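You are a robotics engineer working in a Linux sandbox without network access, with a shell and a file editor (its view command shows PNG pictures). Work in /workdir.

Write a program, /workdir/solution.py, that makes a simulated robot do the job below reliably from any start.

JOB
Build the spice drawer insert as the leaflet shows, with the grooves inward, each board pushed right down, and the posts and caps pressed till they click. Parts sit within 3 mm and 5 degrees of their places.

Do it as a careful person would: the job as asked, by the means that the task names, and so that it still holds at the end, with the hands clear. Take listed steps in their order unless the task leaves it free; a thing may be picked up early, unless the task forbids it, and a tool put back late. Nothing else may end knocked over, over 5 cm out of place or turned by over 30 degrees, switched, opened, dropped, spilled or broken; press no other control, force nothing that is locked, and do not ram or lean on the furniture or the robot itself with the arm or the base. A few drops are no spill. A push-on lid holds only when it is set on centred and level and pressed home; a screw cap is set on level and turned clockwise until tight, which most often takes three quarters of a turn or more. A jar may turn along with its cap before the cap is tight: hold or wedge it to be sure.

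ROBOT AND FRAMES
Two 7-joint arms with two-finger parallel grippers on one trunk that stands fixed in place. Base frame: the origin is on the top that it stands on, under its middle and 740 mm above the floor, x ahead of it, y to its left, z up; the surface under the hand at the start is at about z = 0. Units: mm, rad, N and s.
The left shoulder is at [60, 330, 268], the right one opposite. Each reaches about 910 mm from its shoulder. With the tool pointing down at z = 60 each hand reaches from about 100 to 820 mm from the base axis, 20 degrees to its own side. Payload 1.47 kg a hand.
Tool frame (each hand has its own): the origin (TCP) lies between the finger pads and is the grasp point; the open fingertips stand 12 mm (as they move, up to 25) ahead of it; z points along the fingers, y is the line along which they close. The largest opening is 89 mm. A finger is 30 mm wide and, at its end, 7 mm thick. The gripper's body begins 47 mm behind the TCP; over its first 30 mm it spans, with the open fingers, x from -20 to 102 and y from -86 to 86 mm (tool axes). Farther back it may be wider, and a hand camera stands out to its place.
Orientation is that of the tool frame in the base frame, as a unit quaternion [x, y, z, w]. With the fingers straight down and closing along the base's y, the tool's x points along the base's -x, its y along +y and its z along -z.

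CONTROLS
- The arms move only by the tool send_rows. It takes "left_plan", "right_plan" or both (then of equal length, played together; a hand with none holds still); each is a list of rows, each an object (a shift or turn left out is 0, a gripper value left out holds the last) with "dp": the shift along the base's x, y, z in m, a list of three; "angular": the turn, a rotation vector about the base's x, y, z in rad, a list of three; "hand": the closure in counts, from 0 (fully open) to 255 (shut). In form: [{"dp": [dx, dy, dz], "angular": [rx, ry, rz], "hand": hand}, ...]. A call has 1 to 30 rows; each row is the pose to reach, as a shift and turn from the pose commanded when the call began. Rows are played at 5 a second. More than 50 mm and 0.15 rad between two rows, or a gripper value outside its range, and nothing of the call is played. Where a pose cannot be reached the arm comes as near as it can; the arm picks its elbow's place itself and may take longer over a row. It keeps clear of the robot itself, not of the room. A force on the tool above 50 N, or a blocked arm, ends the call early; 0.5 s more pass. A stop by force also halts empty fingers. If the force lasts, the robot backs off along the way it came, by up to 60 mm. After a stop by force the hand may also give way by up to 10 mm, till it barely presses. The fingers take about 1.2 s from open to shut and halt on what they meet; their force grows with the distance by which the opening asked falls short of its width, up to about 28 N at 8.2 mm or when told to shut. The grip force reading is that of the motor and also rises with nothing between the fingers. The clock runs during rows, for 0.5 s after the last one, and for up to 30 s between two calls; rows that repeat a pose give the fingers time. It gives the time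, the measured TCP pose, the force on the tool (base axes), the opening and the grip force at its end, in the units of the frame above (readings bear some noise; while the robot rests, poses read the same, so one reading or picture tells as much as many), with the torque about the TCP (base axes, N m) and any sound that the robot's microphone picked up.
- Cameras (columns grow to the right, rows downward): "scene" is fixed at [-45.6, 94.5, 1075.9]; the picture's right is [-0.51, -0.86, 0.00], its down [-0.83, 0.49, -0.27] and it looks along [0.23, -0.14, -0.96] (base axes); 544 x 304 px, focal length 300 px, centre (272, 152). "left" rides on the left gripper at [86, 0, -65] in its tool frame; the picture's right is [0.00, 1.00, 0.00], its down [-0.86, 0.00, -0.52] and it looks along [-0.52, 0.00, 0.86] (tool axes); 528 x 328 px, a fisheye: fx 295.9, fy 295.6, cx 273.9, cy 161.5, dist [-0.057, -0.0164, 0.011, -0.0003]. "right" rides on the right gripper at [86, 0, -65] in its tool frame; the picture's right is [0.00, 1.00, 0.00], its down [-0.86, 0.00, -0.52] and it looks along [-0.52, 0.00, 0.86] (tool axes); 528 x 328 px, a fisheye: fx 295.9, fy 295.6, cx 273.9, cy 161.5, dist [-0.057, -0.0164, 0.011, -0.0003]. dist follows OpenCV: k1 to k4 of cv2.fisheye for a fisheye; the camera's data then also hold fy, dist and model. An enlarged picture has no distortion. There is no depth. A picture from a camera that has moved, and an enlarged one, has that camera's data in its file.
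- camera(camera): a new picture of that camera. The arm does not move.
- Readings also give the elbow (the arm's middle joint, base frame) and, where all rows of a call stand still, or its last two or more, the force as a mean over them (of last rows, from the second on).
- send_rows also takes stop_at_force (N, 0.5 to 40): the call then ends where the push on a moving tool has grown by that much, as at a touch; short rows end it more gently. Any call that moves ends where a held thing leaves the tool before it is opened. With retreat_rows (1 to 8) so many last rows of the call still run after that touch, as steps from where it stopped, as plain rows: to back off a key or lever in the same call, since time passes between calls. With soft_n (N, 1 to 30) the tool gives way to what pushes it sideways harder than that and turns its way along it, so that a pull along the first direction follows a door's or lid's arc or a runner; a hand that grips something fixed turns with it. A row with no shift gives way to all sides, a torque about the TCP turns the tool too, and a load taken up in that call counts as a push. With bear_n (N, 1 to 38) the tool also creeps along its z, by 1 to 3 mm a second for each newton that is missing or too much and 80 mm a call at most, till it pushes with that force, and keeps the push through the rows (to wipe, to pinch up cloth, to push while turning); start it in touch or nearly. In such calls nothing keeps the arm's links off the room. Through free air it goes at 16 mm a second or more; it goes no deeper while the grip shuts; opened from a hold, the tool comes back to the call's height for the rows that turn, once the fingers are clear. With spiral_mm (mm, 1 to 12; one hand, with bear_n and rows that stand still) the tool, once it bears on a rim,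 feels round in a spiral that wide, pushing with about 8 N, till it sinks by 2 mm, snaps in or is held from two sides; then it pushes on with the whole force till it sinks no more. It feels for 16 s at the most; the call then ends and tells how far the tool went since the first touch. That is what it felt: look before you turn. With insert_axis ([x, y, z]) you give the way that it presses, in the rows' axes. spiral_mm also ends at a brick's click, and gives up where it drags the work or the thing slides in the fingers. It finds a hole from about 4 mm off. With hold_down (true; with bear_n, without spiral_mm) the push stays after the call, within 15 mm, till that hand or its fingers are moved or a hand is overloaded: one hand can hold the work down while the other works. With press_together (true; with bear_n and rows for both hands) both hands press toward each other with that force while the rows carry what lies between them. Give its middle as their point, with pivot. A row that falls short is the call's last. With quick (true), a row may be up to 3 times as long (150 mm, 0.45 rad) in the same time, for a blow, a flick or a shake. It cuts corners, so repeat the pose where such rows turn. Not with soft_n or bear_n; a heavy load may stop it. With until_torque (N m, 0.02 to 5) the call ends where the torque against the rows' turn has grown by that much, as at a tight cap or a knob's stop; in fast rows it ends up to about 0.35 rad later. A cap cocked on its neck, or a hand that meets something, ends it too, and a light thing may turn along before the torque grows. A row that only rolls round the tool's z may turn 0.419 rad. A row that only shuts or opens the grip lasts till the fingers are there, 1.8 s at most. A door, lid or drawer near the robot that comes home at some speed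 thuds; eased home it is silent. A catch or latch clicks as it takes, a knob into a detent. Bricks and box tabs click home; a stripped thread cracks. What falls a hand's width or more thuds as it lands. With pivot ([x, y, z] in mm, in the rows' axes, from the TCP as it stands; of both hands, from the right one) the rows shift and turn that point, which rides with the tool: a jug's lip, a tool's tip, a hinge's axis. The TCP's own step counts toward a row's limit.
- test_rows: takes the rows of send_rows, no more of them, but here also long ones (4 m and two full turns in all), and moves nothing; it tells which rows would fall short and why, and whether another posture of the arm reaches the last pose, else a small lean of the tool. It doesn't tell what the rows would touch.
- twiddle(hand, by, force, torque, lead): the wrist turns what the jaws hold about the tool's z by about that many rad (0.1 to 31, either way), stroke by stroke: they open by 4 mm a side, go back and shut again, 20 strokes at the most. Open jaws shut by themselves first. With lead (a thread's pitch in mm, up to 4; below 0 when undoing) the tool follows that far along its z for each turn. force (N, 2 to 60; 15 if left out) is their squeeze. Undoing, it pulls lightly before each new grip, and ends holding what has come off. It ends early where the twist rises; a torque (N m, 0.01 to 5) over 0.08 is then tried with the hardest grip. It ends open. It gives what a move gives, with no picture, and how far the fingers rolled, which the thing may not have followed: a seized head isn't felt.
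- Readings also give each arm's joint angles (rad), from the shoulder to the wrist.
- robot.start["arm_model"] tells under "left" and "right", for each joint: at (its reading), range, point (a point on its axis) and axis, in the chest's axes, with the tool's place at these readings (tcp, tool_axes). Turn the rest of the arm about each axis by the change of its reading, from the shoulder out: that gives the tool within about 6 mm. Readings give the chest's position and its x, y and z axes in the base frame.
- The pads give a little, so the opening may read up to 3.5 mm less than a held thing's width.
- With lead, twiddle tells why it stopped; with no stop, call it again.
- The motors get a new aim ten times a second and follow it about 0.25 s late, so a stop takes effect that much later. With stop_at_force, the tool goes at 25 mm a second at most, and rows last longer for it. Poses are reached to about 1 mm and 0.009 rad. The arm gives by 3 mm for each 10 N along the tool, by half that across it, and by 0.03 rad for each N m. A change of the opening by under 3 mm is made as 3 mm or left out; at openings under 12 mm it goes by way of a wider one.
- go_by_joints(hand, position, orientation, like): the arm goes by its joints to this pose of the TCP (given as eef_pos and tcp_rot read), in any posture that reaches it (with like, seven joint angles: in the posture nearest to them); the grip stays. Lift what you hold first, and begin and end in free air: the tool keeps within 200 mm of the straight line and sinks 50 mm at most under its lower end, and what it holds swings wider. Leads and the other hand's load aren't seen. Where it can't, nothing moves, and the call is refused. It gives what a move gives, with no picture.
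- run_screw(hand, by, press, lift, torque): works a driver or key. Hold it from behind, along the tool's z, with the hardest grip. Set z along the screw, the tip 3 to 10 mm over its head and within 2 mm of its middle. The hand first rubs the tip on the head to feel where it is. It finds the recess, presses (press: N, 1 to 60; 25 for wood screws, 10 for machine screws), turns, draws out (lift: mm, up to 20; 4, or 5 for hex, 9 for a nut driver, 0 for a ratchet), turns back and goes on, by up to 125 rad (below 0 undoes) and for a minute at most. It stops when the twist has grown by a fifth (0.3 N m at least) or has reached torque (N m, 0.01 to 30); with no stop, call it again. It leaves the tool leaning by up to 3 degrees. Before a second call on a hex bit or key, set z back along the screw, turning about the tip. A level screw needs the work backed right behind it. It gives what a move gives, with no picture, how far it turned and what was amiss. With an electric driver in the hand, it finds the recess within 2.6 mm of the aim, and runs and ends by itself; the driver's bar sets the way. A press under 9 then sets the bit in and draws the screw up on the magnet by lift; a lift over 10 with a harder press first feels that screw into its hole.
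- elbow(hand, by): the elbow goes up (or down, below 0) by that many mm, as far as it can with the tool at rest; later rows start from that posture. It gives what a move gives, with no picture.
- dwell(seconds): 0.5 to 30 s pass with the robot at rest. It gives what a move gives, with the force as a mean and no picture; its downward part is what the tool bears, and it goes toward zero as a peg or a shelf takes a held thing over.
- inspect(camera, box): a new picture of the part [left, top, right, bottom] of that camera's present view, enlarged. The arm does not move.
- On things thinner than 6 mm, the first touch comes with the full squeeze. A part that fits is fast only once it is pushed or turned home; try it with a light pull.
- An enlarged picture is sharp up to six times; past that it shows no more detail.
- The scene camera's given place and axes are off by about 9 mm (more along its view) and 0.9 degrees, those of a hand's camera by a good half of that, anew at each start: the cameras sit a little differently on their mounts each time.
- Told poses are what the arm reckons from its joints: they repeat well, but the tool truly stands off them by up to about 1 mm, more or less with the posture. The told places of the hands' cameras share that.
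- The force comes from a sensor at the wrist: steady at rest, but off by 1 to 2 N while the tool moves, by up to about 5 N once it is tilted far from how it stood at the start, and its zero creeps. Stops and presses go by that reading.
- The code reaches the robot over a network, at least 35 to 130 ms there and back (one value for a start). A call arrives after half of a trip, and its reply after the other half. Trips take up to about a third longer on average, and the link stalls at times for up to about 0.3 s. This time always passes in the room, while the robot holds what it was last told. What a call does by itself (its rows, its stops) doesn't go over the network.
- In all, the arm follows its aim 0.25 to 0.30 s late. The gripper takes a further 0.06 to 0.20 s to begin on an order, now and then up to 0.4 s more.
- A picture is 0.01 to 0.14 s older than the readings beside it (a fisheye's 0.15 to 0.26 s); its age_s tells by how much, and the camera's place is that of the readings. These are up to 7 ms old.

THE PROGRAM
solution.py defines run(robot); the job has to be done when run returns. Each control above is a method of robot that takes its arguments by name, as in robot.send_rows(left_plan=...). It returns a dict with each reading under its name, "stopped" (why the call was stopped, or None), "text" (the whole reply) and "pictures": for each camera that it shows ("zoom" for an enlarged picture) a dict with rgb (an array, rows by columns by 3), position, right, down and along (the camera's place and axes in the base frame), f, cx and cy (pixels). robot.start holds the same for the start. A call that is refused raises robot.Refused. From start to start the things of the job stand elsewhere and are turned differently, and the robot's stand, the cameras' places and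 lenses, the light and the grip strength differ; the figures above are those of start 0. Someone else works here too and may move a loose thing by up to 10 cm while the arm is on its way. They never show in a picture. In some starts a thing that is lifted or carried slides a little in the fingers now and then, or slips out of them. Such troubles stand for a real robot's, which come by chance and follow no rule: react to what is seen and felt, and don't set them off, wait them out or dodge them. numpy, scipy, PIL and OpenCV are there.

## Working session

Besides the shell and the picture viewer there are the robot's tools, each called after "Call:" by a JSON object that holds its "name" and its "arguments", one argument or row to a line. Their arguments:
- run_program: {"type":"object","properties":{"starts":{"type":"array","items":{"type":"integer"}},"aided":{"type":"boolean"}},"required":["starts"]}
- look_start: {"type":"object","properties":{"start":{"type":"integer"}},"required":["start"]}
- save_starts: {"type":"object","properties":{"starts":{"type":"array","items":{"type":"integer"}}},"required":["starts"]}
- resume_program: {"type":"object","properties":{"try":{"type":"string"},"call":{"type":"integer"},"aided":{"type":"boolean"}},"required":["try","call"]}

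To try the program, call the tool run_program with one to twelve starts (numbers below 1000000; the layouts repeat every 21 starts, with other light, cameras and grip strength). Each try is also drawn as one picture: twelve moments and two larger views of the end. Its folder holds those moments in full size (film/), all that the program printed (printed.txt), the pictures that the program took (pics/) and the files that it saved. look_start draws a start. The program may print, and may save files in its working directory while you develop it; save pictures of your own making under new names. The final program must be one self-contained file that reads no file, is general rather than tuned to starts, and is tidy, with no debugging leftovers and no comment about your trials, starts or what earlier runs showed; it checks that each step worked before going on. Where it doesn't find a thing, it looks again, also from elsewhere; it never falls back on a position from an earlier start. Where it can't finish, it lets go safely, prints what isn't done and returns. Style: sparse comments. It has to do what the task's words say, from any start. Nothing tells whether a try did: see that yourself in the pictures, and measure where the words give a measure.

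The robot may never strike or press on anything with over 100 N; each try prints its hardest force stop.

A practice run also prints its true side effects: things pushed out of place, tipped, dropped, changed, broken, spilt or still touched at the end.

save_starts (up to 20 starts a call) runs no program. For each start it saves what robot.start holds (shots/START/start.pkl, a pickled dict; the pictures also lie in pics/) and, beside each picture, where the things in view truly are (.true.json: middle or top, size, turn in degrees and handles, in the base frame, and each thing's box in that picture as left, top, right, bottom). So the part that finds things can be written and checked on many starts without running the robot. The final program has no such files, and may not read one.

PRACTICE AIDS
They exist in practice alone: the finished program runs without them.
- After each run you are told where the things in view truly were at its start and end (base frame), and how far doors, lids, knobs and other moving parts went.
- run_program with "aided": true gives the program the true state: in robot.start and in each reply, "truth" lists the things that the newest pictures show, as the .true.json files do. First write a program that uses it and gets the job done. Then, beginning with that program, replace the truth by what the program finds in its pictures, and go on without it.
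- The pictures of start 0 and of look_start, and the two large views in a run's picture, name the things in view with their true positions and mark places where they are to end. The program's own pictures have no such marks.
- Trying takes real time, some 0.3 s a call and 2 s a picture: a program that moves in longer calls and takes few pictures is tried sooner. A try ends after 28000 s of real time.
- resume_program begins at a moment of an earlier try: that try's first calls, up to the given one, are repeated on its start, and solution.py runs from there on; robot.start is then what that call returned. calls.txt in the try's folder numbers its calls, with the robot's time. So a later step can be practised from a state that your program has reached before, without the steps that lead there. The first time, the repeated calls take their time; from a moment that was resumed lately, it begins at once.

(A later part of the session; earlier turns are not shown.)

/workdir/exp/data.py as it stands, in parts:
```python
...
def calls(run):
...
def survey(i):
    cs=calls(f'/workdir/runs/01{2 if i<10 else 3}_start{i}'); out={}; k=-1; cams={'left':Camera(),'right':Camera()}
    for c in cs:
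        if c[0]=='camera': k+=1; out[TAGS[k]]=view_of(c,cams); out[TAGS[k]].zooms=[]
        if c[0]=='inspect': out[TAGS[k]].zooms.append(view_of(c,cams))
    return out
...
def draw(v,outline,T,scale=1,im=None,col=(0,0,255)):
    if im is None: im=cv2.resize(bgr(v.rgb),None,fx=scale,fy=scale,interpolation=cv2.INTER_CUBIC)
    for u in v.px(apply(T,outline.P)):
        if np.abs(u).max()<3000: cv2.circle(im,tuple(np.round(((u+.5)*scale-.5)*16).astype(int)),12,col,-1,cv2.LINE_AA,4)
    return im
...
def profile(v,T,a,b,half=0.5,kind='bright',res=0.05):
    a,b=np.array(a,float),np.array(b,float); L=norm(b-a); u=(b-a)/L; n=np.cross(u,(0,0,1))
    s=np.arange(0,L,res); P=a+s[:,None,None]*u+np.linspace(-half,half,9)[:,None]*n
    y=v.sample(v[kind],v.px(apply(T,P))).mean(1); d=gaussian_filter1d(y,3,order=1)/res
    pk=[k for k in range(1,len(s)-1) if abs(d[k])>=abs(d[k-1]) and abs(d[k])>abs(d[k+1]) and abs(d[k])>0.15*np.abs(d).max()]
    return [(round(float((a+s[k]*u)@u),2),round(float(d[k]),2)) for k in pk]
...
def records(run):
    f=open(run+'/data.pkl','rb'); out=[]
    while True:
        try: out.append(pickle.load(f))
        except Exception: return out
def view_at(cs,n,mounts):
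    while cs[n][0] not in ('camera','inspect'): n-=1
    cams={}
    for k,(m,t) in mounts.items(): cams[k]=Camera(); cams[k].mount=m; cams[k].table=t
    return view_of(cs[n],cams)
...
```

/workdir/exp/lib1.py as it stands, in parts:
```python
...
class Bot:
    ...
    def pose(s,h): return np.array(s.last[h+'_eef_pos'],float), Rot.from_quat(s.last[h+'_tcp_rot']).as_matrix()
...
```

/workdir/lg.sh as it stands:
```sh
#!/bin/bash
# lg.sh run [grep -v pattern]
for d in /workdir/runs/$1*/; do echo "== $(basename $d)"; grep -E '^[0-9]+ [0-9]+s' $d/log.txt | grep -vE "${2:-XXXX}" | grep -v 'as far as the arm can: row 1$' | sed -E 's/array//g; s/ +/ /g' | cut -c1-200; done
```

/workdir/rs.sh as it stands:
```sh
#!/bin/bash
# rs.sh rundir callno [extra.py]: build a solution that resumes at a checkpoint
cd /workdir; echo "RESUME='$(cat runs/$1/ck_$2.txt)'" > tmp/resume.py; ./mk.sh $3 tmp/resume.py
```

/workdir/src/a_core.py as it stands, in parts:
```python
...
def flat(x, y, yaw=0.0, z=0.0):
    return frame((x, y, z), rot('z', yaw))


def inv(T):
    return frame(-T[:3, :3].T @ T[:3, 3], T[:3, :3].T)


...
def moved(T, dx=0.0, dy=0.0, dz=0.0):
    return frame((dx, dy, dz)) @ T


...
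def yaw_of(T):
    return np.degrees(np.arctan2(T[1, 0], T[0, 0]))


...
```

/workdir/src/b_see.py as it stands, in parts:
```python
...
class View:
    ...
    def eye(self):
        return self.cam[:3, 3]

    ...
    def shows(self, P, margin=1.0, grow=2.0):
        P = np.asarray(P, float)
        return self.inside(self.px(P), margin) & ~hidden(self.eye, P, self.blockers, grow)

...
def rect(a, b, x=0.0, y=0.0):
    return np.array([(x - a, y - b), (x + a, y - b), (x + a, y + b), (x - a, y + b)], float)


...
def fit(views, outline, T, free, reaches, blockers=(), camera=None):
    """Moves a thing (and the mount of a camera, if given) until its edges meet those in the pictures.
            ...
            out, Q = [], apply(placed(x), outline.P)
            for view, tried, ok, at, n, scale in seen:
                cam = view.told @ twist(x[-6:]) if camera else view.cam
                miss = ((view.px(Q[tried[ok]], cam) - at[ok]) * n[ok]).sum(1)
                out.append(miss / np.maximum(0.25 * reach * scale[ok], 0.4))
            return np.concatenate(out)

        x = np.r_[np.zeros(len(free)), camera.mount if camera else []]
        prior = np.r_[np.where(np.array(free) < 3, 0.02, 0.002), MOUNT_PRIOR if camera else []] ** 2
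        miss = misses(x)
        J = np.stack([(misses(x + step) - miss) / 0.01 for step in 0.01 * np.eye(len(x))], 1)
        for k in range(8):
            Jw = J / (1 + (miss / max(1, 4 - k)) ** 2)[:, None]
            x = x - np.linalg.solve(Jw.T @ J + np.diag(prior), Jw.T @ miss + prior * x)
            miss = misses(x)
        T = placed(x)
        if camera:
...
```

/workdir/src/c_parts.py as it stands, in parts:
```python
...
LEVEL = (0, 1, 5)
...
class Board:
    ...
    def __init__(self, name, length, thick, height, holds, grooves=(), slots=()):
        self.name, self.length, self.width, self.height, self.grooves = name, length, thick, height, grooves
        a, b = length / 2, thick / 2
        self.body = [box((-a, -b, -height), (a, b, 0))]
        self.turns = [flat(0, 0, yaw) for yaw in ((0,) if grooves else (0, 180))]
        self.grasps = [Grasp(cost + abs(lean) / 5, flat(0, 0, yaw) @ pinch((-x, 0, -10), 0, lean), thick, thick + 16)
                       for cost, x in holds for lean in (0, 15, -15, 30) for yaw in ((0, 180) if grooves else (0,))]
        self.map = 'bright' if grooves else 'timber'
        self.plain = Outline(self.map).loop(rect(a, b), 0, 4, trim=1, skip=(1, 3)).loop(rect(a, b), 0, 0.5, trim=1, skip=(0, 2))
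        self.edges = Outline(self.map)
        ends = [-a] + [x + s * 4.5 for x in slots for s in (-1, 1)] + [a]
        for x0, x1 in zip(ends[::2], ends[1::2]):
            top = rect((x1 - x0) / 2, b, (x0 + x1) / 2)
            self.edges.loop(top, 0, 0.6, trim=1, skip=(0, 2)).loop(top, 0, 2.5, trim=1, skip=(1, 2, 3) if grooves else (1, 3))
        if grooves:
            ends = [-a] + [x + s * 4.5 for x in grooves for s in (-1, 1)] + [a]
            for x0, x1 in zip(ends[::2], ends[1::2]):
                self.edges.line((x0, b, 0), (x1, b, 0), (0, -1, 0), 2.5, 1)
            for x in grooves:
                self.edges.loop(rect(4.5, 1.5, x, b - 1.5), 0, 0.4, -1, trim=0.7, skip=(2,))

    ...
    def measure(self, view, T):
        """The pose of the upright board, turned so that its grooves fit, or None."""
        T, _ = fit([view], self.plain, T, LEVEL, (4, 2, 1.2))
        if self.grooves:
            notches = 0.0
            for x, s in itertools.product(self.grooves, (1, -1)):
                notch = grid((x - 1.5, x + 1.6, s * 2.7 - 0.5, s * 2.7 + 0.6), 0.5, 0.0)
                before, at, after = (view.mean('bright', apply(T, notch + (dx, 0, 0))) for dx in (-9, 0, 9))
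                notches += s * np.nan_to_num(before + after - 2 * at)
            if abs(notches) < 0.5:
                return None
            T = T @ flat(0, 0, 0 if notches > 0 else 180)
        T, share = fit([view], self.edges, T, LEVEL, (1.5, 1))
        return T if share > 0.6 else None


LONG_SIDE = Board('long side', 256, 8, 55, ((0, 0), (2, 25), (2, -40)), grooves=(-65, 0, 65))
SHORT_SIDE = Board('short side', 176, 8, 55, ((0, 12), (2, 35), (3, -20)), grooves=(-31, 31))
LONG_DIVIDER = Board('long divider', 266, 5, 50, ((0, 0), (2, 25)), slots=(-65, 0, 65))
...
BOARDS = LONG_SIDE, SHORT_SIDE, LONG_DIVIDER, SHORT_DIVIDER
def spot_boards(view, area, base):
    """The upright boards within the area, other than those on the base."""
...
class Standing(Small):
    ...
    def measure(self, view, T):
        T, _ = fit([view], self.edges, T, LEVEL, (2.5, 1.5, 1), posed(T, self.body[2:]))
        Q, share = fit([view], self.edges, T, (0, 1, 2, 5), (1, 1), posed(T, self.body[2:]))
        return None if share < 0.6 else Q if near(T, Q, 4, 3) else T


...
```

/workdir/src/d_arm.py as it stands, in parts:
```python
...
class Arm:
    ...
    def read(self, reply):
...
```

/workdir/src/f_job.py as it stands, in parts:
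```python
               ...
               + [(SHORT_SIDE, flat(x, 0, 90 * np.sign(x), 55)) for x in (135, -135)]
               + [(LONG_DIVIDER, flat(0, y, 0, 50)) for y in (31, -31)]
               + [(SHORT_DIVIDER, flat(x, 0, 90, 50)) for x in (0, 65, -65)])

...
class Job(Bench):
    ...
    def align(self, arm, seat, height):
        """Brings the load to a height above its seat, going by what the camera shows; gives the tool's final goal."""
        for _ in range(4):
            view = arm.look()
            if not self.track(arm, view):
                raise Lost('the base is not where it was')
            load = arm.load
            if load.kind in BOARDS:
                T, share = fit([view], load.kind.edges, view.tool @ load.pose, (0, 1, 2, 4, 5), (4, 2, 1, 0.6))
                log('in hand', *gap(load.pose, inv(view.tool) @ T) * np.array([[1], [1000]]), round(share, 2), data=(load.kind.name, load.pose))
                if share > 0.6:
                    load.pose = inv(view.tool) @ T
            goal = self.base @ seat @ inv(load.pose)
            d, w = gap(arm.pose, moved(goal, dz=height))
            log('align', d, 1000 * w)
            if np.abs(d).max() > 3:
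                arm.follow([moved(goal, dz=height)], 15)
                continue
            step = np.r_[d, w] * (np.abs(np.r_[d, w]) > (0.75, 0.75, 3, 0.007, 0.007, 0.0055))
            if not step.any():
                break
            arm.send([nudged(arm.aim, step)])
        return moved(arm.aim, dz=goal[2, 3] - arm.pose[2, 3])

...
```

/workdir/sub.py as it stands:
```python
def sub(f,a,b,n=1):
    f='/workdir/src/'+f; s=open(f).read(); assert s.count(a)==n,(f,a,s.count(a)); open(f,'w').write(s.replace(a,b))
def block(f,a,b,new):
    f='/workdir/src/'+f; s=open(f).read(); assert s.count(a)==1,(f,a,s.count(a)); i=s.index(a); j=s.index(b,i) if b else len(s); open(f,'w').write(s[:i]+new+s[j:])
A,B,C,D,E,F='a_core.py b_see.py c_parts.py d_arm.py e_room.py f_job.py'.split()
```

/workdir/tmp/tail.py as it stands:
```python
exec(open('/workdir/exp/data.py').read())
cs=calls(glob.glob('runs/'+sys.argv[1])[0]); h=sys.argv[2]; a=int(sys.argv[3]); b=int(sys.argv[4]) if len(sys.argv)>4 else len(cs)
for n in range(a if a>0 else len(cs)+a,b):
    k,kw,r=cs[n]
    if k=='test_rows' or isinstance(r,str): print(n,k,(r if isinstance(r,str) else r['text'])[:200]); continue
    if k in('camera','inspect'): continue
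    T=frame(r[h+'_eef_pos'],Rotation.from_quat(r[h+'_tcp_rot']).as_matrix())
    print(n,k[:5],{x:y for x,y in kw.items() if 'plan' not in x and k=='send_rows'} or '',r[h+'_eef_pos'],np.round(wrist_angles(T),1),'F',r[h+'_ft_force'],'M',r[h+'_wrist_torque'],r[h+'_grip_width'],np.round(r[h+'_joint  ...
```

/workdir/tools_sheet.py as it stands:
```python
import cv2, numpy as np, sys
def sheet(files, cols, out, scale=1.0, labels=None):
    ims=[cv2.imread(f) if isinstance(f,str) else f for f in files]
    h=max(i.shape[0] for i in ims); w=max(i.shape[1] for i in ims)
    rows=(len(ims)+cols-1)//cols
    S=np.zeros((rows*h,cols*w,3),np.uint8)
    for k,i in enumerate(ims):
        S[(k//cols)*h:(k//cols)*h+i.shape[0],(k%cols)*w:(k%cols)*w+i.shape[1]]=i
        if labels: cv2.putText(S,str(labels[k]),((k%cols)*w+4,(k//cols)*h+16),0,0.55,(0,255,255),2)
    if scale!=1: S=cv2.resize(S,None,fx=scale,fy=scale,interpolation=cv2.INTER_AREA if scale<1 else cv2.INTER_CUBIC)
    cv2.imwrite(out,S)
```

Call:
{"name": "run_program", "arguments": {
  "starts": [0,9],
  "aided": true
}}

```text
start 0: the program ran to its end; ended at 581 s after 520 calls; force stops 0; side effects: sp long1 is still touched; picture: runs/026_start0/film.png
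truly, at the start (base frame, mm): insert base middle [328.0, -197.0, 6.0], turned -93.0 degrees; long side middle [310.0, 55.0, 28.0], turned 0.0 degrees; short side middle [275.0, -380.0, 28.0], turned 0.0 degrees; long divider middle [310.0, 125.0, 25.0], turned 0.0 degrees; long side middle [310.0, 20.0, 28.0], turned 0.0 degrees; short side middle [275.0, -415.0, 28.0], turned -180.0 degrees; long divider middle [310.0, 90.0, 25.0], turned 0.0 degrees; short divider middle [275.0, -450.0, 25.0], turned 0.0 degrees; short divider middle [275.0, -485.0, 25.0], turned 0.0 degrees; short divider middle [275.0, -520.0, 25.0], turned 0.0 degrees; corner post middle [59.0, 183.0, 11.0], turned 180.0 degrees; post cap middle [190.0, -614.0, 8.0], turned 159.0 degrees; corner post middle [190.0, 273.0, 11.0], turned -7.0 degrees; post cap middle [262.0, -566.0, 8.0], turned -88.0 degrees; corner post middle [320.0, 190.0, 39.0], turned -90.0 degrees; post cap middle [316.0, -585.0, 8.0], turned -41.0 degrees
truly, at the end (base frame, mm): insert base middle [322.0, -202.0, 6.0], turned -95.0 degrees; long side middle [310.0, 55.0, 28.0], turned 0.0 degrees; short side middle [275.0, -380.0, 28.0], turned 0.0 degrees; long divider middle [310.0, 125.0, 25.0], turned 0.0 degrees; long side middle [330.0, -330.0, 331.0], turned 90.0 degrees; short side middle [275.0, -415.0, 28.0], turned -180.0 degrees; long divider middle [310.0, 90.0, 25.0], turned 0.0 degrees; short divider middle [275.0, -450.0, 25.0], turned 0.0 degrees; short divider middle [275.0, -485.0, 25.0], turned 0.0 degrees; short divider middle [275.0, -520.0, 25.0], turned 0.0 degrees; corner post middle [428.0, -76.0, 39.0], turned 85.0 degrees; post cap middle [190.0, -614.0, 8.0], turned 159.0 degrees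; corner post middle [405.0, -345.0, 39.0], turned 175.0 degrees; post cap middle [262.0, -566.0, 8.0], turned -88.0 degrees; corner post middle [239.0, -59.0, 39.0], turned -94.0 degrees; post cap middle [316.0, -585.0, 8.0], turned -41.0 degrees
setback: the left arm fell short
setback: a board did not enter its grooves
setback: a board did not enter its grooves
setback: the right arm fell short
setback: the long side cannot be brought to its place
setback: the long side cannot be brought to its place
not done: the long side cannot be brought to its place

start 9: the program ran to its end; ended at 521 s after 467 calls; force stops 0; side effects: sp long1 is still touched; picture: runs/026_start9/film.png
truly, at the start (base frame, mm): insert base middle [316.0, -186.0, 6.0], turned 105.0 degrees; long side middle [310.0, 55.0, 28.0], turned 0.0 degrees; short side middle [275.0, -380.0, 28.0], turned 0.0 degrees; long divider middle [310.0, 125.0, 25.0], turned 0.0 degrees; long side middle [310.0, 20.0, 28.0], turned 0.0 degrees; short side middle [275.0, -415.0, 28.0], turned -180.0 degrees; long divider middle [310.0, 90.0, 25.0], turned 0.0 degrees; short divider middle [275.0, -450.0, 25.0], turned 0.0 degrees; short divider middle [275.0, -485.0, 25.0], turned 0.0 degrees; short divider middle [275.0, -520.0, 25.0], turned 0.0 degrees; corner post middle [71.0, 114.0, 11.0], turned -120.0 degrees; post cap middle [290.0, -656.0, 8.0], turned -126.0 degrees; corner post middle [140.0, 248.0, 11.0], turned 32.0 degrees; post cap middle [125.0, -465.0, 8.0], turned -124.0 degrees; corner post middle [268.0, 271.0, 11.0], turned 175.0 degrees; post cap middle [401.0, -490.0, 8.0], turned -79.0 degrees
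truly, at the end (base frame, mm): insert base middle [316.0, -193.0, 6.0], turned 107.0 degrees; long side middle [310.0, 55.0, 28.0], turned 0.0 degrees; short side middle [275.0, -380.0, 28.0], turned 0.0 degrees; long divider middle [310.0, 125.0, 25.0], turned 0.0 degrees; long side middle [227.0, -226.0, 71.0], turned 107.0 degrees; short side middle [275.0, -415.0, 28.0], turned -180.0 degrees; long divider middle [310.0, 90.0, 25.0], turned 0.0 degrees; short divider middle [275.0, -450.0, 25.0], turned 0.0 degrees; short divider middle [275.0, -485.0, 25.0], turned 0.0 degrees; short divider middle [275.0, -520.0, 25.0], turned 0.0 degrees; corner post middle [446.0, -295.0, 39.0], turned 17.0 degrees; corner post middle [369.0, -36.0, 39.0], turned 107.0 degrees; post cap middle [125.0, -465.0, 8.0], turned -124.0 degrees; corner post middle [187.0, -90.0, 39.0], turned -163.0 degrees; corner post middle [264.0, -349.0, 39.0], turned 16.0 degrees; post cap middle [478.0, -515.0, 8.0], turned -29.0 degrees
setback: the left arm fell short
setback: the left arm fell short
setback: board stuck
setback: board stuck
setback: board stuck
setback: board stuck
setback: board stuck
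not done: board stuck
```

```bash
cd /workdir && ./lg.sh 026_start0 'track|align|press|grip|examine' | cut -c1-170 | head -62; ./lg.sh 026_start9 'track|align|press|grip|examine' | cut -c1-170 | head -60
```

```text
== 026_start0
55 70s cal left 4 [ 326.8 -196.88 11.77] 87.19 1.0 [ 0.37 0.37 6.42 -5.39 -1.49 -8.21]
82 101s cal right 6 [ 327.45 -197.81 11.53] 86.93 1.0 [ 9.06 -2.35 -0.47 11.47 -1.49 -4.43]
82 101s loose [('capC', 4), ('long dividerB', 2), ('long sideB', 2), ('postL', 3), ('postS', 1), ('short dividerB', 3), ('short sideB', 2)]
82 101s STEP 0 post
84 101s plan right post 0 [0. 0.5 0. ] [321. 188.] [-90. -0.] [-93. -0.]
104 136s lower 8.8 [-0.2 -0.2 -0.1] [-0.02 0. 0.01] False
105 153s spiral ['the right tool went since the first touch: [5.5, 0.4, -0.3]'] 0.18271024674961467
107 155s heard: snap
114 162s post True True
114 162s STEP 1 post
118 168s plan left post 0 [0.5 0.7 0. ] [504. 196.] [100. -30.] [117. 60.]
136 190s lower 5.1 [-0.9 -1.1 -1.4] [-0.12 -0.19 0.2 ] False
148 209s plan right post 0 [1.2 0.5 0.7] [ 328. -246.] [-153. -15.] [177. -15.]
168 230s lower 3.1 [-0.3 -0.7 1.5] [ 0.09 -0.01 -0.02] False
171 232s heard: snap
178 239s post True True
178 239s STEP 2 post
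191 245s plan left post 3 [1.5 1.5 0.5] [ 81. 186.] [10. 52.] [ 26. -38.]
210 261s plan right post 14 [ 1. 0.7 20. ] [188. 270.] [-170. -0.] [-154. -0.]
227 285s lower 4.4 [-0.5 -0.1 0.5] [ 0.06 -0.03 0.02] False
233 293s plan left post 0 [0.5 1. 0. ] [ 319. -205.] [ 26. -30.] [116. 60.]
253 320s lower 4.7 [-0.6 -1.4 -1.5] [-0.12 -0.15 0.16] False
265 342s plan right post 0 [0. 0.5 0.5] [ 327. -249.] [-154. -0.] [-94. -0.]
288 365s lower 2.7 [-0.2 -0.3 0.6] [ 0.05 -0.01 0. ] False
293 370s heard: snap
300 376s post True True
300 376s STEP 3 post
312 381s plan left post 5 [1.5 4.2 1. ] [ 78. 188.] [15. 52.] [-124. -38.]
315 389s left hand out of reach, approached as far as the arm can: row 11 (row 11: the arm would meet the robot's body; short by 8.0 mm and 0.0 rad)
315 389s SETBACK the left arm fell short
317 390s STEP 3 post
347 398s plan left post 67 [ 9. 3. 20.5] [ 57. 185.] [105. -30.] [-154. -30.]
365 429s lower 4.0 [ 0.8 0.2 -0.6] [-0.04 0.13 -0.01] False
372 439s plan right post 0 [2. 1.1 0. ] [ 324. -182.] [116. 45.] [-124. -45.]
389 465s lower 5.2 [-1.3 -2.9 0.4] [ 0.24 -0.08 -0.05] False
393 468s plan right post 0 [1.2 0.7 0.5] [ 329. -197.] [146. 15.] [176. 15.]
414 492s lower 1.7 [-0.6 -0.5 0.8] [ 0.05 -0.04 0.02] False
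419 496s heard: snap
426 503s post True True
426 503s STEP 4 long side
428 503s plan right long side 0 [0. 3.1 1. ] [310. 19.] [180. -0.] [-94. -0.]
444 522s in hand [ 3.1 0.85 -2.86] [ -0.22 -25.83 1.38] 0.82
447 525s in hand [ 0.11 -0.05 0.34] [-0.26 0.37 1.83] 0.81
448 527s enter 0 55.1 [-5.34 -0.49 -8.93] [ 0.06 0.07 -0.09]
449 528s enter 1.3 50.5 [ 2.28 -0.07 0.96] [ 0.05 0.18 -0.02]
450 529s enter -1.3 50.8 [0.98 2.83 1.62] [-0.14 0.29 -0.08]
451 530s enter 2.6 50.2 [ 1.55 -1.82 0.54] [ 0.09 0.22 -0.12]
452 532s enter -2.6 51.6 [-0.09 3.31 1.7 ] [-0.14 0.25 -0.09]
453 533s enter 0 50.8 [ 1.75 -1.84 0.84] [ 0.1 0.19 -0.07]
454 534s enter 3.9 50.3 [-0.75 -2.65 1.98] [ 0.08 0.31 -0.1 ]
455 536s enter -3.9 51.5 [-0.39 3.24 1.49] [-0.15 0.26 -0.04]
455 536s SETBACK a board did not enter its grooves
456 538s STEP 4 long side
461 540s in hand [ 0.46 -0.04 0. ] [ 0.01 -28.52 -1.36] 0.78
464 543s in hand [ 0.08 0.05 -0.47] [ 0.09 -7.44 -1.35] 0.79
467 545s in hand [-0.02 0.01 -0.02] [ 0.67 -3.34 -5.35] 0.78
470 547s in hand [-0.02 -0.1 0.51] [-0.06 8.82 1.3 ] 0.78
471 549s enter 0 51.0 [ 0.46 -0.65 1.43] [0.08 0.17 0.09]
472 550s enter 1.3 50.9 [ 1.27 -2.82 1.68] [0.17 0.24 0.16]
473 551s enter -1.3 50.7 [-2.28 -0.23 2.47] [0.07 0.2 0.07]
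474 552s enter 2.6 51.0 [-0.45 -4.19 3.38] [0.28 0.2 0.07]
== 026_start9
55 68s cal left 4 [ 315.19 -186.42 11.3 ] 105.04 1.0 [ 2.13 2.58 -2.3 3.52 -0.24 -1.75]
82 95s cal right 6 [ 314.78 -188.48 11.22] 105.15 0.99 [ 1.78 -2.23 -2.86 -12.05 1.44 -6.17]
82 95s loose [('capC', 4), ('long dividerB', 2), ('long sideB', 2), ('postL', 4), ('short dividerB', 3), ('short sideB', 2)]
82 95s STEP 0 post
86 113s plan left post 0 [0.5 0.5 0. ] [283. 272.] [-170. -30.] [105. 60.]
106 137s lower 5.6 [-0.2 -0.1 0.3] [ 0.07 0. -0.02] False
111 145s left hand out of reach, approached as far as the arm can: row 9 (row 9: joint 1, 5 at its end (1 is at the shoulder); short by 16.0 mm and 0.035 rad)
111 145s SETBACK the left arm fell short
113 148s STEP 0 post
123 159s plan right post 0 [0. 0.5 0.1] [ 328. -237.] [-165. -0.] [-75. -0.]
143 180s lower 2.4 [-0.1 -0.2 1.6] [-0.04 -0.03 0.01] False
146 182s heard: snap
153 188s post True True
153 188s STEP 1 post
157 194s plan left post 0 [0.5 1.3 0. ] [506. 195.] [-90. -30.] [105. 60.]
176 218s lower 6.0 [-0.2 0. 0.6] [ 0.07 -0.04 0.02] False
181 226s left hand out of reach, approached as far as the arm can: row 9 (row 9: joint 1, 5 at its end (1 is at the shoulder); short by 12.0 mm and 0.035 rad)
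181 226s SETBACK the left arm fell short
183 228s STEP 1 post
193 240s plan right post 0 [0. 0.5 2.2] [ 331. -237.] [-165. -0.] [105. -0.]
213 262s lower 1.7 [0.1 0.1 0.6] [-0.03 0. 0.01] False
216 264s heard: snap
223 270s post True True
223 270s STEP 2 post
228 275s plan left post 5 [ 1.5 4.2 20.1] [ 72. 114.] [-110. -0.] [165. -0.]
245 298s lower 4.7 [-0.3 0.5 0.2] [-0.03 -0.02 0. ] False
252 308s plan right post 0 [0. 0.6 0.2] [ 327. -191.] [165. -30.] [135. 60.]
270 328s lower 4.8 [-0.1 1. 0.8] [-0.02 -0.01 -0.01] False
274 331s plan right post 0 [0. 0.5 0.4] [ 328. -236.] [-135. -0.] [105. -0.]
298 358s lower 2.9 [-0.2 0. 1. ] [-0.04 -0.08 0.03] False
303 362s heard: snap
310 368s post True True
310 368s STEP 3 post
312 368s plan right post 0 [ 7.2 4.3 20. ] [139. 247.] [140. -15.] [-165. -15.]
328 389s lower 4.5 [0.4 0. 0.9] [-0.03 0.03 0.03] False
332 392s plan right post 0 [0. 1.2 0.2] [ 317. -202.] [105. -30.] [135. 60.]
350 414s lower 4.7 [-0.4 0.8 0.6] [-0.01 -0.02 0.02] False
354 416s plan right post 0 [0. 0.5 0. ] [ 326. -237.] [-135. -0.] [-165. -0.]
378 442s lower 3.5 [-0.3 0.5 0.8] [-0.08 -0.03 0.02] False
384 447s heard: snap
391 454s post True True
391 454s STEP 4 long side
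393 454s plan right long side 0 [0. 3.1 1.7] [310. 17.] [-180. -0.] [-75. -0.]
408 470s in hand [ 3.4 0.42 -2.33] [ 0. -18.56 -1.34] 0.93
411 472s in hand [ 1.11 -0.04 -1.14] [ 0.07 50.97 -1.53] 0.9
414 474s in hand [ 2.54 0.07 -1.85] [-0.08 38.41 -4.56] 0.64
417 476s in hand [-3.25 0. 2.62] [ -0.26 -93.29 4.93] 0.84
419 478s enter 0 52.4 [ 1.47 0.01 -0.77] [-0.02 -0.06 -0.01]
420 480s lower 34.8 [-0.5 0.5 0.5] [ 0.03 -0.04 0.02] False
420 480s SETBACK board stuck
421 482s STEP 4 long side
426 484s in hand [-1.55 0.04 2.31] [ 0.14 -37.98 -6.89] 0.55
429 487s in hand [ 0.17 -0.3 -2.06] [ 0.11 4.28 -4.57] 0.49
430 489s enter 0 50.8 [-0.33 -0.31 0.19] [-0.04 0.05 -0.01]
431 490s lower 34.1 [-0.7 0.1 0.5] [0. 0.03 0.08] False
431 490s SETBACK board stuck
432 492s STEP 4 long side
437 494s in hand [-2.14 0.1 2.66] [ 0.5 -80.58 -7.32] 0.52
440 496s in hand [-0.15 -0.01 5.8 ] [ 0.11 88.86 -6.21] 0.52
```

```bash
cd /workdir && cat > tmp/c7.py <<'E'
exec(open('/workdir/exp/data.py').read())
ims=[];lb=[]
for run,ns in (('runs/026_start0',(444,447)),('runs/026_start9',(408,417))):
    cs=calls(run)
    for n,tag,d,m in records(run):
        if tag!='in hand' or n not in ns: continue
        k=[b for b in BOARDS if b.name==d[0]][0]; v=view_at(cs,n,m)
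        ims.append(draw(v,k.edges,v.tool@d[1],1.5)); lb.append(f'{run[-7:]} {n}')
sheet(ims,2,'tmp/s.png',1,lb)
E
python tmp/c7.py; python tmp/tail.py 026_start9 right 398 421
```

```text
398 test_rows every row is in reach
399 send_  [310.0, 17.9, 162.4] [179.9   0.2] F [-0.4, 0.6, 0.0] M [-0.09, -0.06, 0.01] 24.4  
400 send_  [309.7, 18.0, 99.2] [179.9   0.1] F [0.1, 0.5, 0.0] M [-0.08, 0.02, 0.02] 24.4  
401 send_ {'stop_at_force': 6} [309.7, 18.7, 56.8] [179.8  -0. ] F [-0.2, 0.5, 0.1] M [-0.06, -0.03, 0.03] 24.4  
402 send_  [309.6, 18.6, 56.7] [179.8  -0. ] F [-0.6, 0.1, 0.9] M [-0.11, 0.08, 0.06] 7.9  
403 send_  [309.5, 18.7, 87.2] [179.9  -0. ] F [0.1, 0.3, -0.8] M [-0.04, 0.01, 0.01] 7.9  
404 test_rows every row is in reach
405 test_rows every row is in reach
406 send_  [223.3, -213.5, 157.5] [-75.   -0.1] F [0.0, 0.6, -1.0] M [-0.08, 0.01, 0.01] 7.9  
407 dwell  [223.4, -213.1, 157.5] [-75.2  -0.1] F [-0.2, 0.5, -1.1] M [-0.08, -0.02, 0.02] 7.9  
409 send_  [224.7, -216.2, 125.9] [-74.9   1.1] F [-0.6, 1.7, -0.2] M [0.0, -0.03, 0.02] 7.9  
410 dwell  [224.6, -216.3, 125.9] [-74.9   1.1] F [-0.6, 1.6, -0.5] M [0.0, -0.03, 0.02] 7.9  
412 send_  [225.8, -217.4, 125.6] [-75.   -1.6] F [-0.4, 1.4, -0.6] M [-0.1, -0.02, 0.02] 7.9  
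413 dwell  [225.6, -217.4, 125.8] [-75.   -1.7] F [-0.3, 0.9, -0.3] M [-0.11, -0.03, 0.02] 7.9  
415 send_  [227.0, -222.4, 123.5] [-74.6  -4.1] F [-0.8, 3.0, 0.0] M [-0.14, -0.06, 0.03] 7.9  
416 dwell  [226.9, -222.5, 123.5] [-74.6  -4.1] F [-0.7, 3.5, 0.4] M [-0.16, -0.08, 0.06] 7.9  
418 send_  [226.4, -225.3, 123.7] [-73.4   1. ] F [-0.7, 1.0, 1.8] M [-0.35, -0.09, -0.02] 7.9  
419 send_  [226.7, -225.4, 117.1] [-73.6   0.8] F [-1.1, 2.4, 2.6] M [-0.4, -0.13, -0.01] 7.9  
420 send_ {'stop_at_force': 8} [227.0, -225.1, 99.5] [-73.6   1.4] F [-0.5, 0.5, 0.5] M [0.03, -0.04, 0.02] 7.9  ["stopped in row 6 (right hand): the force on the tool changed by as much as was asked; the commanded pose now lies on the row's line, as far along as t"]
```

View /workdir/tmp/s.png

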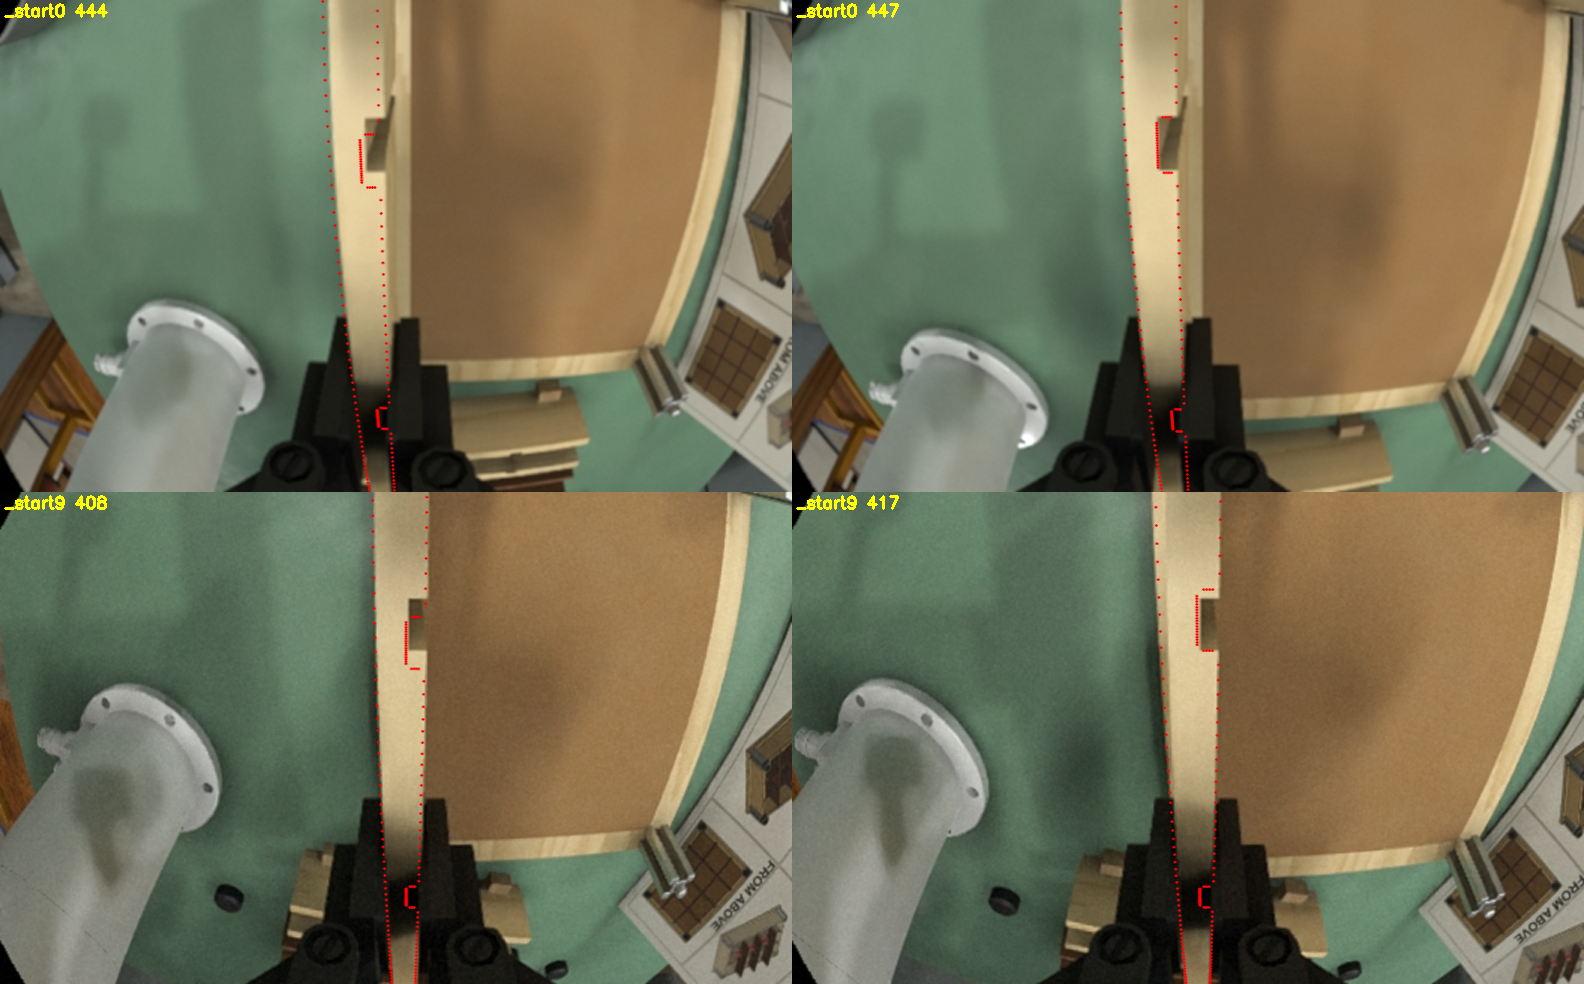

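```bash
cd /workdir && cat > tmp/c8.py <<'E'
exec(open('/workdir/exp/data.py').read())
ims=[];lb=[]
for run,n0 in (('runs/026_start0',444),('runs/026_start9',408)):
    cs=calls(run); n,tag,d,m=[r for r in records(run) if r[0]==n0 and r[1]=='in hand'][0]
    k=n0-1
    while cs[k][0]!='camera': k-=1
    v=view_at(cs,k,m); print('hover',k,v.tool[:3,3],v.eye,v.camera.mount)
    T=LONG_SIDE.measure(v,flat(310,18,0,55)); print(T[:3,3],yaw_of(T))
    print(profile(v,T,(-140,3,0),(140,3,0),0.3))
    ims.append(draw(v,LONG_SIDE.edges,T,1.5)); lb.append('')
    w=view_at(cs,n0,m); H=w.tool@d[1]; print(d[1][:3,3], (inv(w.tool)@w.cam)[:3,3])
    for dz in (-2,0,2): print(dz,profile(w,moved(H,dz=dz),(-100,3,0),(100,3,0),0.3),profile(w,moved(H,dz=dz),(50,-7,0),(50,7,0),0.3),profile(w,moved(H,dz=dz),(-50,-7,0),(-50,7,0),0.3))
sheet(ims,2,'tmp/s.png',1,lb)
E
python tmp/c8.py
```

```text
hover 432 [309.76  18.8  161.92] [397.83   9.64 226.23] [ 9.06 -2.35 -0.47 11.47 -1.49 -4.43]
[310.34  18.59  55.  ] 179.70731668775258
[(-72.05, -0.91), (-66.1, 0.15), (-63.65, 0.58), (-4.15, -0.45), (4.1, 0.38), (4.45, 0.39), (63.75, -0.31), (64.1, -0.3), (71.65, 0.31), (72.35, 0.31), (128.25, -0.22)]
[-0.45  0.    1.91] [ 88.46   9.06 -63.79]
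-2 [(-71.6, -1.34), (-62.45, 1.25)] [(-4.6, 0.49), (2.7, -0.7)] [(-3.85, 1.24), (4.6, -0.74)]
0 [(-72.1, -1.35), (-63.25, 1.29)] [(-4.5, 0.5), (2.75, -0.71)] [(-3.35, 1.23), (4.7, -0.73)]
2 [(-72.6, -1.37), (-68.7, -0.24), (-64.0, 1.33)] [(-4.4, 0.5), (2.8, -0.71)] [(-3.0, 1.43), (4.85, -0.68)]
hover 397 [309.8   17.07 162.23] [399.18  15.63 228.42] [  1.78  -2.23  -2.86 -12.05   1.44  -6.17]
[309.69  17.71  55.  ] -179.99934484834642
[(-72.3, -0.76), (-72.1, -0.76), (-69.4, 0.13), (-66.15, 0.21), (-63.75, 0.55), (-3.9, -0.58), (4.25, 0.5), (62.4, -0.31), (63.3, -0.58), (70.85, 0.27), (71.95, 0.46), (72.35, 0.45), (73.3, 0.27), (127.45, -0.16), (128.6, -0.18), (129.75, -0.15)]
[0.02 0.   1.47] [ 89.59   1.78 -65.9 ]
-2 [(-72.05, -2.25), (-63.0, 1.45)] [(-3.7, 0.95), (4.95, -0.82)] [(-5.65, -0.4), (-3.85, 2.12), (4.45, -1.92)]
0 [(-72.55, -2.27), (-63.75, 1.49)] [(-3.6, 0.96), (4.55, -0.82)] [(-5.4, -0.4), (-3.75, 2.03), (4.4, -1.91)]
2 [(-73.05, -2.28), (-64.55, 1.52)] [(-4.85, -0.19), (-3.55, 0.69), (4.55, -0.87)] [(-3.55, 2.53), (4.3, -1.77)]
```

View /workdir/tmp/s.png

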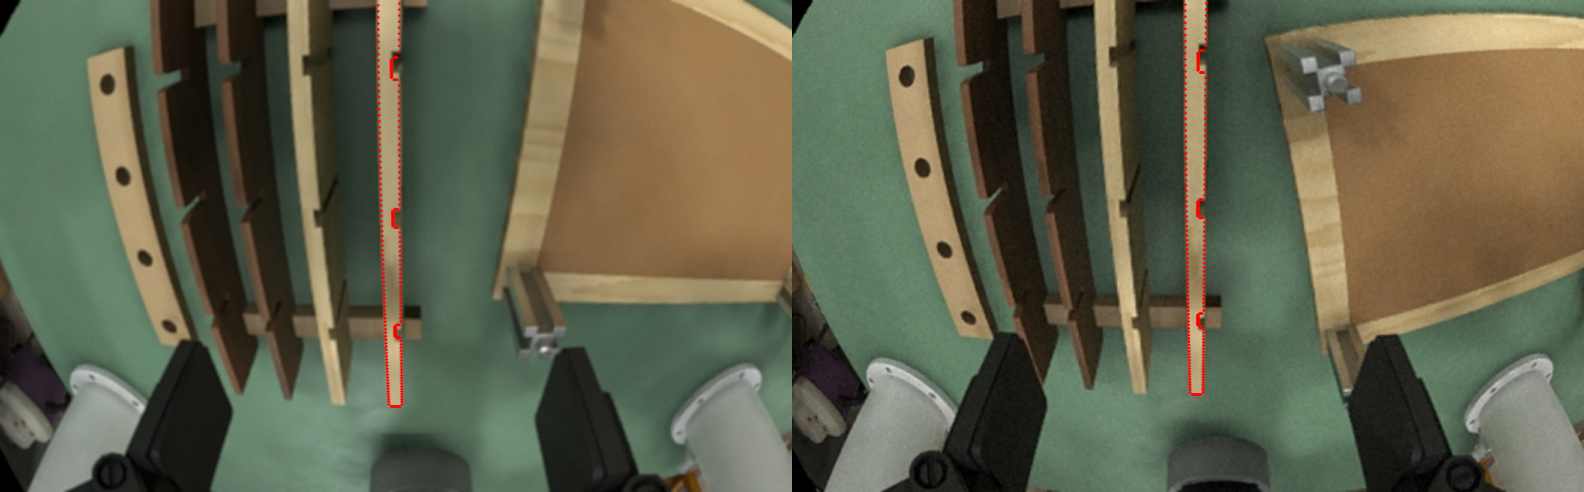

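```bash
cd /workdir && cat > tmp/c9.py <<'E'
exec(open('/workdir/exp/data.py').read())
M=pickle.load(open('tmp/mounts.pkl','rb'))
def peaks(v,T,y,L,kind): return [x for x,d in profile(v,T,(-L,y,0),(L,y,0),0.4,kind,0.1)]
for run,n0,k in (('runs/026_start0',444,432),('runs/026_start9',408,397)):
    cs=calls(run); n,tag,d,m=[r for r in records(run) if r[0]==n0 and r[1]=='in hand'][0]; v=view_at(cs,k,m)
    for y in (88,123):
        T,_=fit([v],LONG_DIVIDER.plain,flat(310,y,0,50),LEVEL,(4,2,1.2)); print(T[:3,3],profile(v,T,(-145,0,0),(145,0,0),0.5,'timber',0.15))
for i in (0,3,5):
    V=survey(i); V['Rcal0'].camera.mount,B=M[i,'right']
    for tag,kind,ys in (('Rshort',SHORT_SIDE,(-380,-415)),('Rlong',LONG_SIDE,(20,55))):
        v=V[tag]; print(i,tag,len(v.zooms))
        for t in spot_boards(v,(v.eye[0]-250,v.eye[0]+250,v.eye[1]-180,v.eye[1]+140),B):
            if t.kind is kind:
                for z in v.zooms or [v]:
                    if z.shows(t.pose[:3,3][None]).all(): print(t.pose[:3,3],[p for p in profile(z,t.pose,(-kind.length/2-6,2.8,0),(kind.length/2+6,2.8,0),0.4,'bright',0.15) if abs(p[1])>0.1])
E
python tmp/c9.py
```

```text
[310.14  88.37  50.  ] [(-132.85, 0.04), (-71.95, -0.08), (-64.9, 0.07), (-3.7, -0.13), (4.55, 0.13), (23.9, 0.03), (64.25, -0.15), (71.9, 0.18)]
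[310.49 123.39  50.  ] [(-132.1, 0.08), (-71.95, -0.09), (-63.1, 0.12), (-4.0, -0.11), (4.55, 0.15), (63.65, -0.18), (71.9, 0.17)]
[311.03  87.53  50.  ] [(-136.6, 0.04), (-132.25, 0.04), (-73.45, -0.1), (-65.95, 0.08), (-5.8, -0.13), (-1.0, -0.04), (2.9, 0.13), (21.95, 0.06), (62.3, -0.15), (64.4, -0.1), (70.55, 0.19), (83.0, -0.03)]
[293.49 122.67  50.  ] [(-118.9, 0.03), (-116.2, 0.03), (-100.3, -0.03), (-73.0, 0.11), (-56.35, -0.1), (-47.05, 0.13), (-28.0, -0.04), (1.4, 0.03), (11.75, -0.12), (14.15, -0.05), (16.4, -0.04), (20.45, 0.14), (26.15, 0.03), (37.25, -0.03), (51.65, 0.03), (54.8, 0.03), (58.1, 0.03), (79.25, -0.15), (88.7, 0.17)]
0 Rshort 0
[ 274.57 -415.22   55.  ] [(-87.85, 0.25), (-36.25, -0.35), (-27.85, 0.3), (27.2, -0.32), (35.9, 0.33), (87.8, -0.22)]
[ 274.67 -380.61   55.  ] [(-87.85, 0.2), (-35.65, -0.41), (-27.7, 0.38), (28.1, -0.43), (35.9, 0.39), (88.1, -0.16)]
0 Rlong 0
[310.45  54.63  55.  ] [(-128.0, 0.23), (-71.75, -0.26), (-64.4, 0.29), (-4.1, -0.21), (4.45, 0.32), (63.55, -0.33), (71.65, 0.28), (127.75, -0.15)]
[310.35  19.72  55.  ] [(-128.3, 0.24), (-72.5, -0.23), (-63.95, 0.2), (-4.1, -0.18), (4.6, 0.21), (63.25, -0.2), (71.65, 0.15), (127.9, -0.2)]
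3 Rshort 0
[ 276.15 -415.91   55.  ] [(-90.7, 0.36), (-38.2, -0.41), (-29.05, 0.47), (26.45, -0.42), (35.6, 0.47), (87.5, -0.25)]
[ 276.16 -380.59   55.  ] [(-87.85, 0.23), (-35.35, -0.66), (-27.1, 0.41), (29.6, -0.53), (38.0, 0.61), (90.65, -0.2)]
3 Rlong 0
[311.13  53.31  55.  ] [(-127.85, 0.3), (-71.75, -0.46), (-63.2, 0.31), (-2.9, -0.27), (5.35, 0.45), (65.95, -0.42), (74.5, 0.5), (131.05, -0.24)]
[311.35  17.98  55.  ] [(-128.0, 0.19), (-71.45, -0.21), (-63.05, 0.3), (-3.2, -0.27), (5.8, 0.34), (65.65, -0.22), (74.8, 0.21), (130.6, -0.3)]
5 Rshort 0
[ 273.86 -415.63   55.  ] [(-87.7, 0.32), (-36.1, -0.52), (-27.4, 0.42), (27.95, -0.56), (36.35, 0.44), (87.8, -0.46)]
[ 273.94 -380.76   55.  ] [(-88.15, 0.35), (-36.1, -0.57), (-27.85, 0.71), (27.95, -0.84), (36.35, 0.56), (87.95, -0.23)]
5 Rlong 0
[308.42  19.21  55.  ] [(-128.6, 0.32), (-72.2, -0.37), (-63.5, 0.34), (-4.1, -0.26), (4.9, 0.26), (63.1, -0.32), (72.55, 0.37), (128.5, -0.39)]
```

```bash
cd /workdir && python - <<'E'
from sub import *
sub(C,"(-65, 0, 65)","(-67.5, 0, 67.5)",2)
sub(C,"(-31, 31)","(-31.7, 31.7)")
sub(C,"x + s * 4.5 for x","x + s * 4.2 for x",2)
sub(C,"rect(4.5, 1.5, x, b - 1.5)","rect(4.2, 1.5, x, b - 1.5)")
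sub(F,"for y in (31, -31)]","for y in (31.7, -31.7)]")
sub(F,"for x in (0, 65, -65)]","for x in (0, 67.5, -67.5)]")
sub(F,"(0, 1, 2, 4, 5), (4, 2, 1, 0.6))","LEVEL, (3, 1.5, 0.8))")
sub(B,"np.where(np.array(free) < 3, 0.02, 0.002)","np.where(np.array(free) < 3, 0.5 / reach, 0.007)")
sub(C,"T, _ = fit([view], self.plain, T, LEVEL, (4, 2, 1.2))","T, _ = fit([view], self.plain if self.grooves else self.edges, T, LEVEL, (4, 2, 1.2))")
sub(C,"self.edges, T, LEVEL, (1.5, 1))\n        return T if share > 0.6","self.edges, T, LEVEL, (2.5, 1.5, 1))\n        return T if share > 0.6")
E
./rs.sh 026_start0 426
```

```text
1514 solution.py
```

Call:
{"name": "resume_program", "arguments": {
  "try": "026_start0",
  "call": 426,
  "aided": true
}}

```text
start 0: the program ran to its end; ended at 1052 s after 482 calls; force stops 0; side effects: none; picture: runs/027_start0/film.png
truly, at the start (base frame, mm): insert base middle [328.0, -197.0, 6.0], turned -93.0 degrees; long side middle [310.0, 55.0, 28.0], turned 0.0 degrees; short side middle [275.0, -380.0, 28.0], turned 0.0 degrees; long divider middle [310.0, 125.0, 25.0], turned 0.0 degrees; long side middle [310.0, 20.0, 28.0], turned 0.0 degrees; short side middle [275.0, -415.0, 28.0], turned -180.0 degrees; long divider middle [310.0, 90.0, 25.0], turned 0.0 degrees; short divider middle [275.0, -450.0, 25.0], turned 0.0 degrees; short divider middle [275.0, -485.0, 25.0], turned 0.0 degrees; short divider middle [275.0, -520.0, 25.0], turned 0.0 degrees; corner post middle [59.0, 183.0, 11.0], turned 180.0 degrees; post cap middle [190.0, -614.0, 8.0], turned 159.0 degrees; corner post middle [190.0, 273.0, 11.0], turned -7.0 degrees; post cap middle [262.0, -566.0, 8.0], turned -88.0 degrees; corner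 post middle [320.0, 190.0, 39.0], turned -90.0 degrees; post cap middle [316.0, -585.0, 8.0], turned -41.0 degrees
truly, at the end (base frame, mm): insert base middle [327.0, -194.0, 6.0], turned -94.0 degrees; long side middle [422.0, -201.0, 40.0], turned -94.0 degrees; short side middle [337.0, -59.0, 40.0], turned -4.0 degrees; long divider middle [360.0, -196.0, 37.0], turned 86.0 degrees; long side middle [232.0, -187.0, 40.0], turned 86.0 degrees; short side middle [319.0, -329.0, 40.0], turned 176.0 degrees; long divider middle [296.0, -192.0, 37.0], turned 86.0 degrees; short divider middle [324.0, -262.0, 37.0], turned -4.0 degrees; short divider middle [328.0, -194.0, 37.0], turned -4.0 degrees; short divider middle [333.0, -126.0, 37.0], turned -4.0 degrees; corner post middle [431.0, -66.0, 39.0], turned 86.0 degrees; post cap middle [241.0, -53.0, 76.0], turned -95.0 degrees; corner post middle [413.0, -335.0, 39.0], turned 176.0 degrees; post cap middle [431.0, -66.0, 76.0], turned 89.0 degrees; corner post middle [241.0, -53.0, 39.0], turned -92.0 degrees; post cap middle [413.0, -335.0, 76.0], turned -47.0 degrees
setback: the base is not where it was
```

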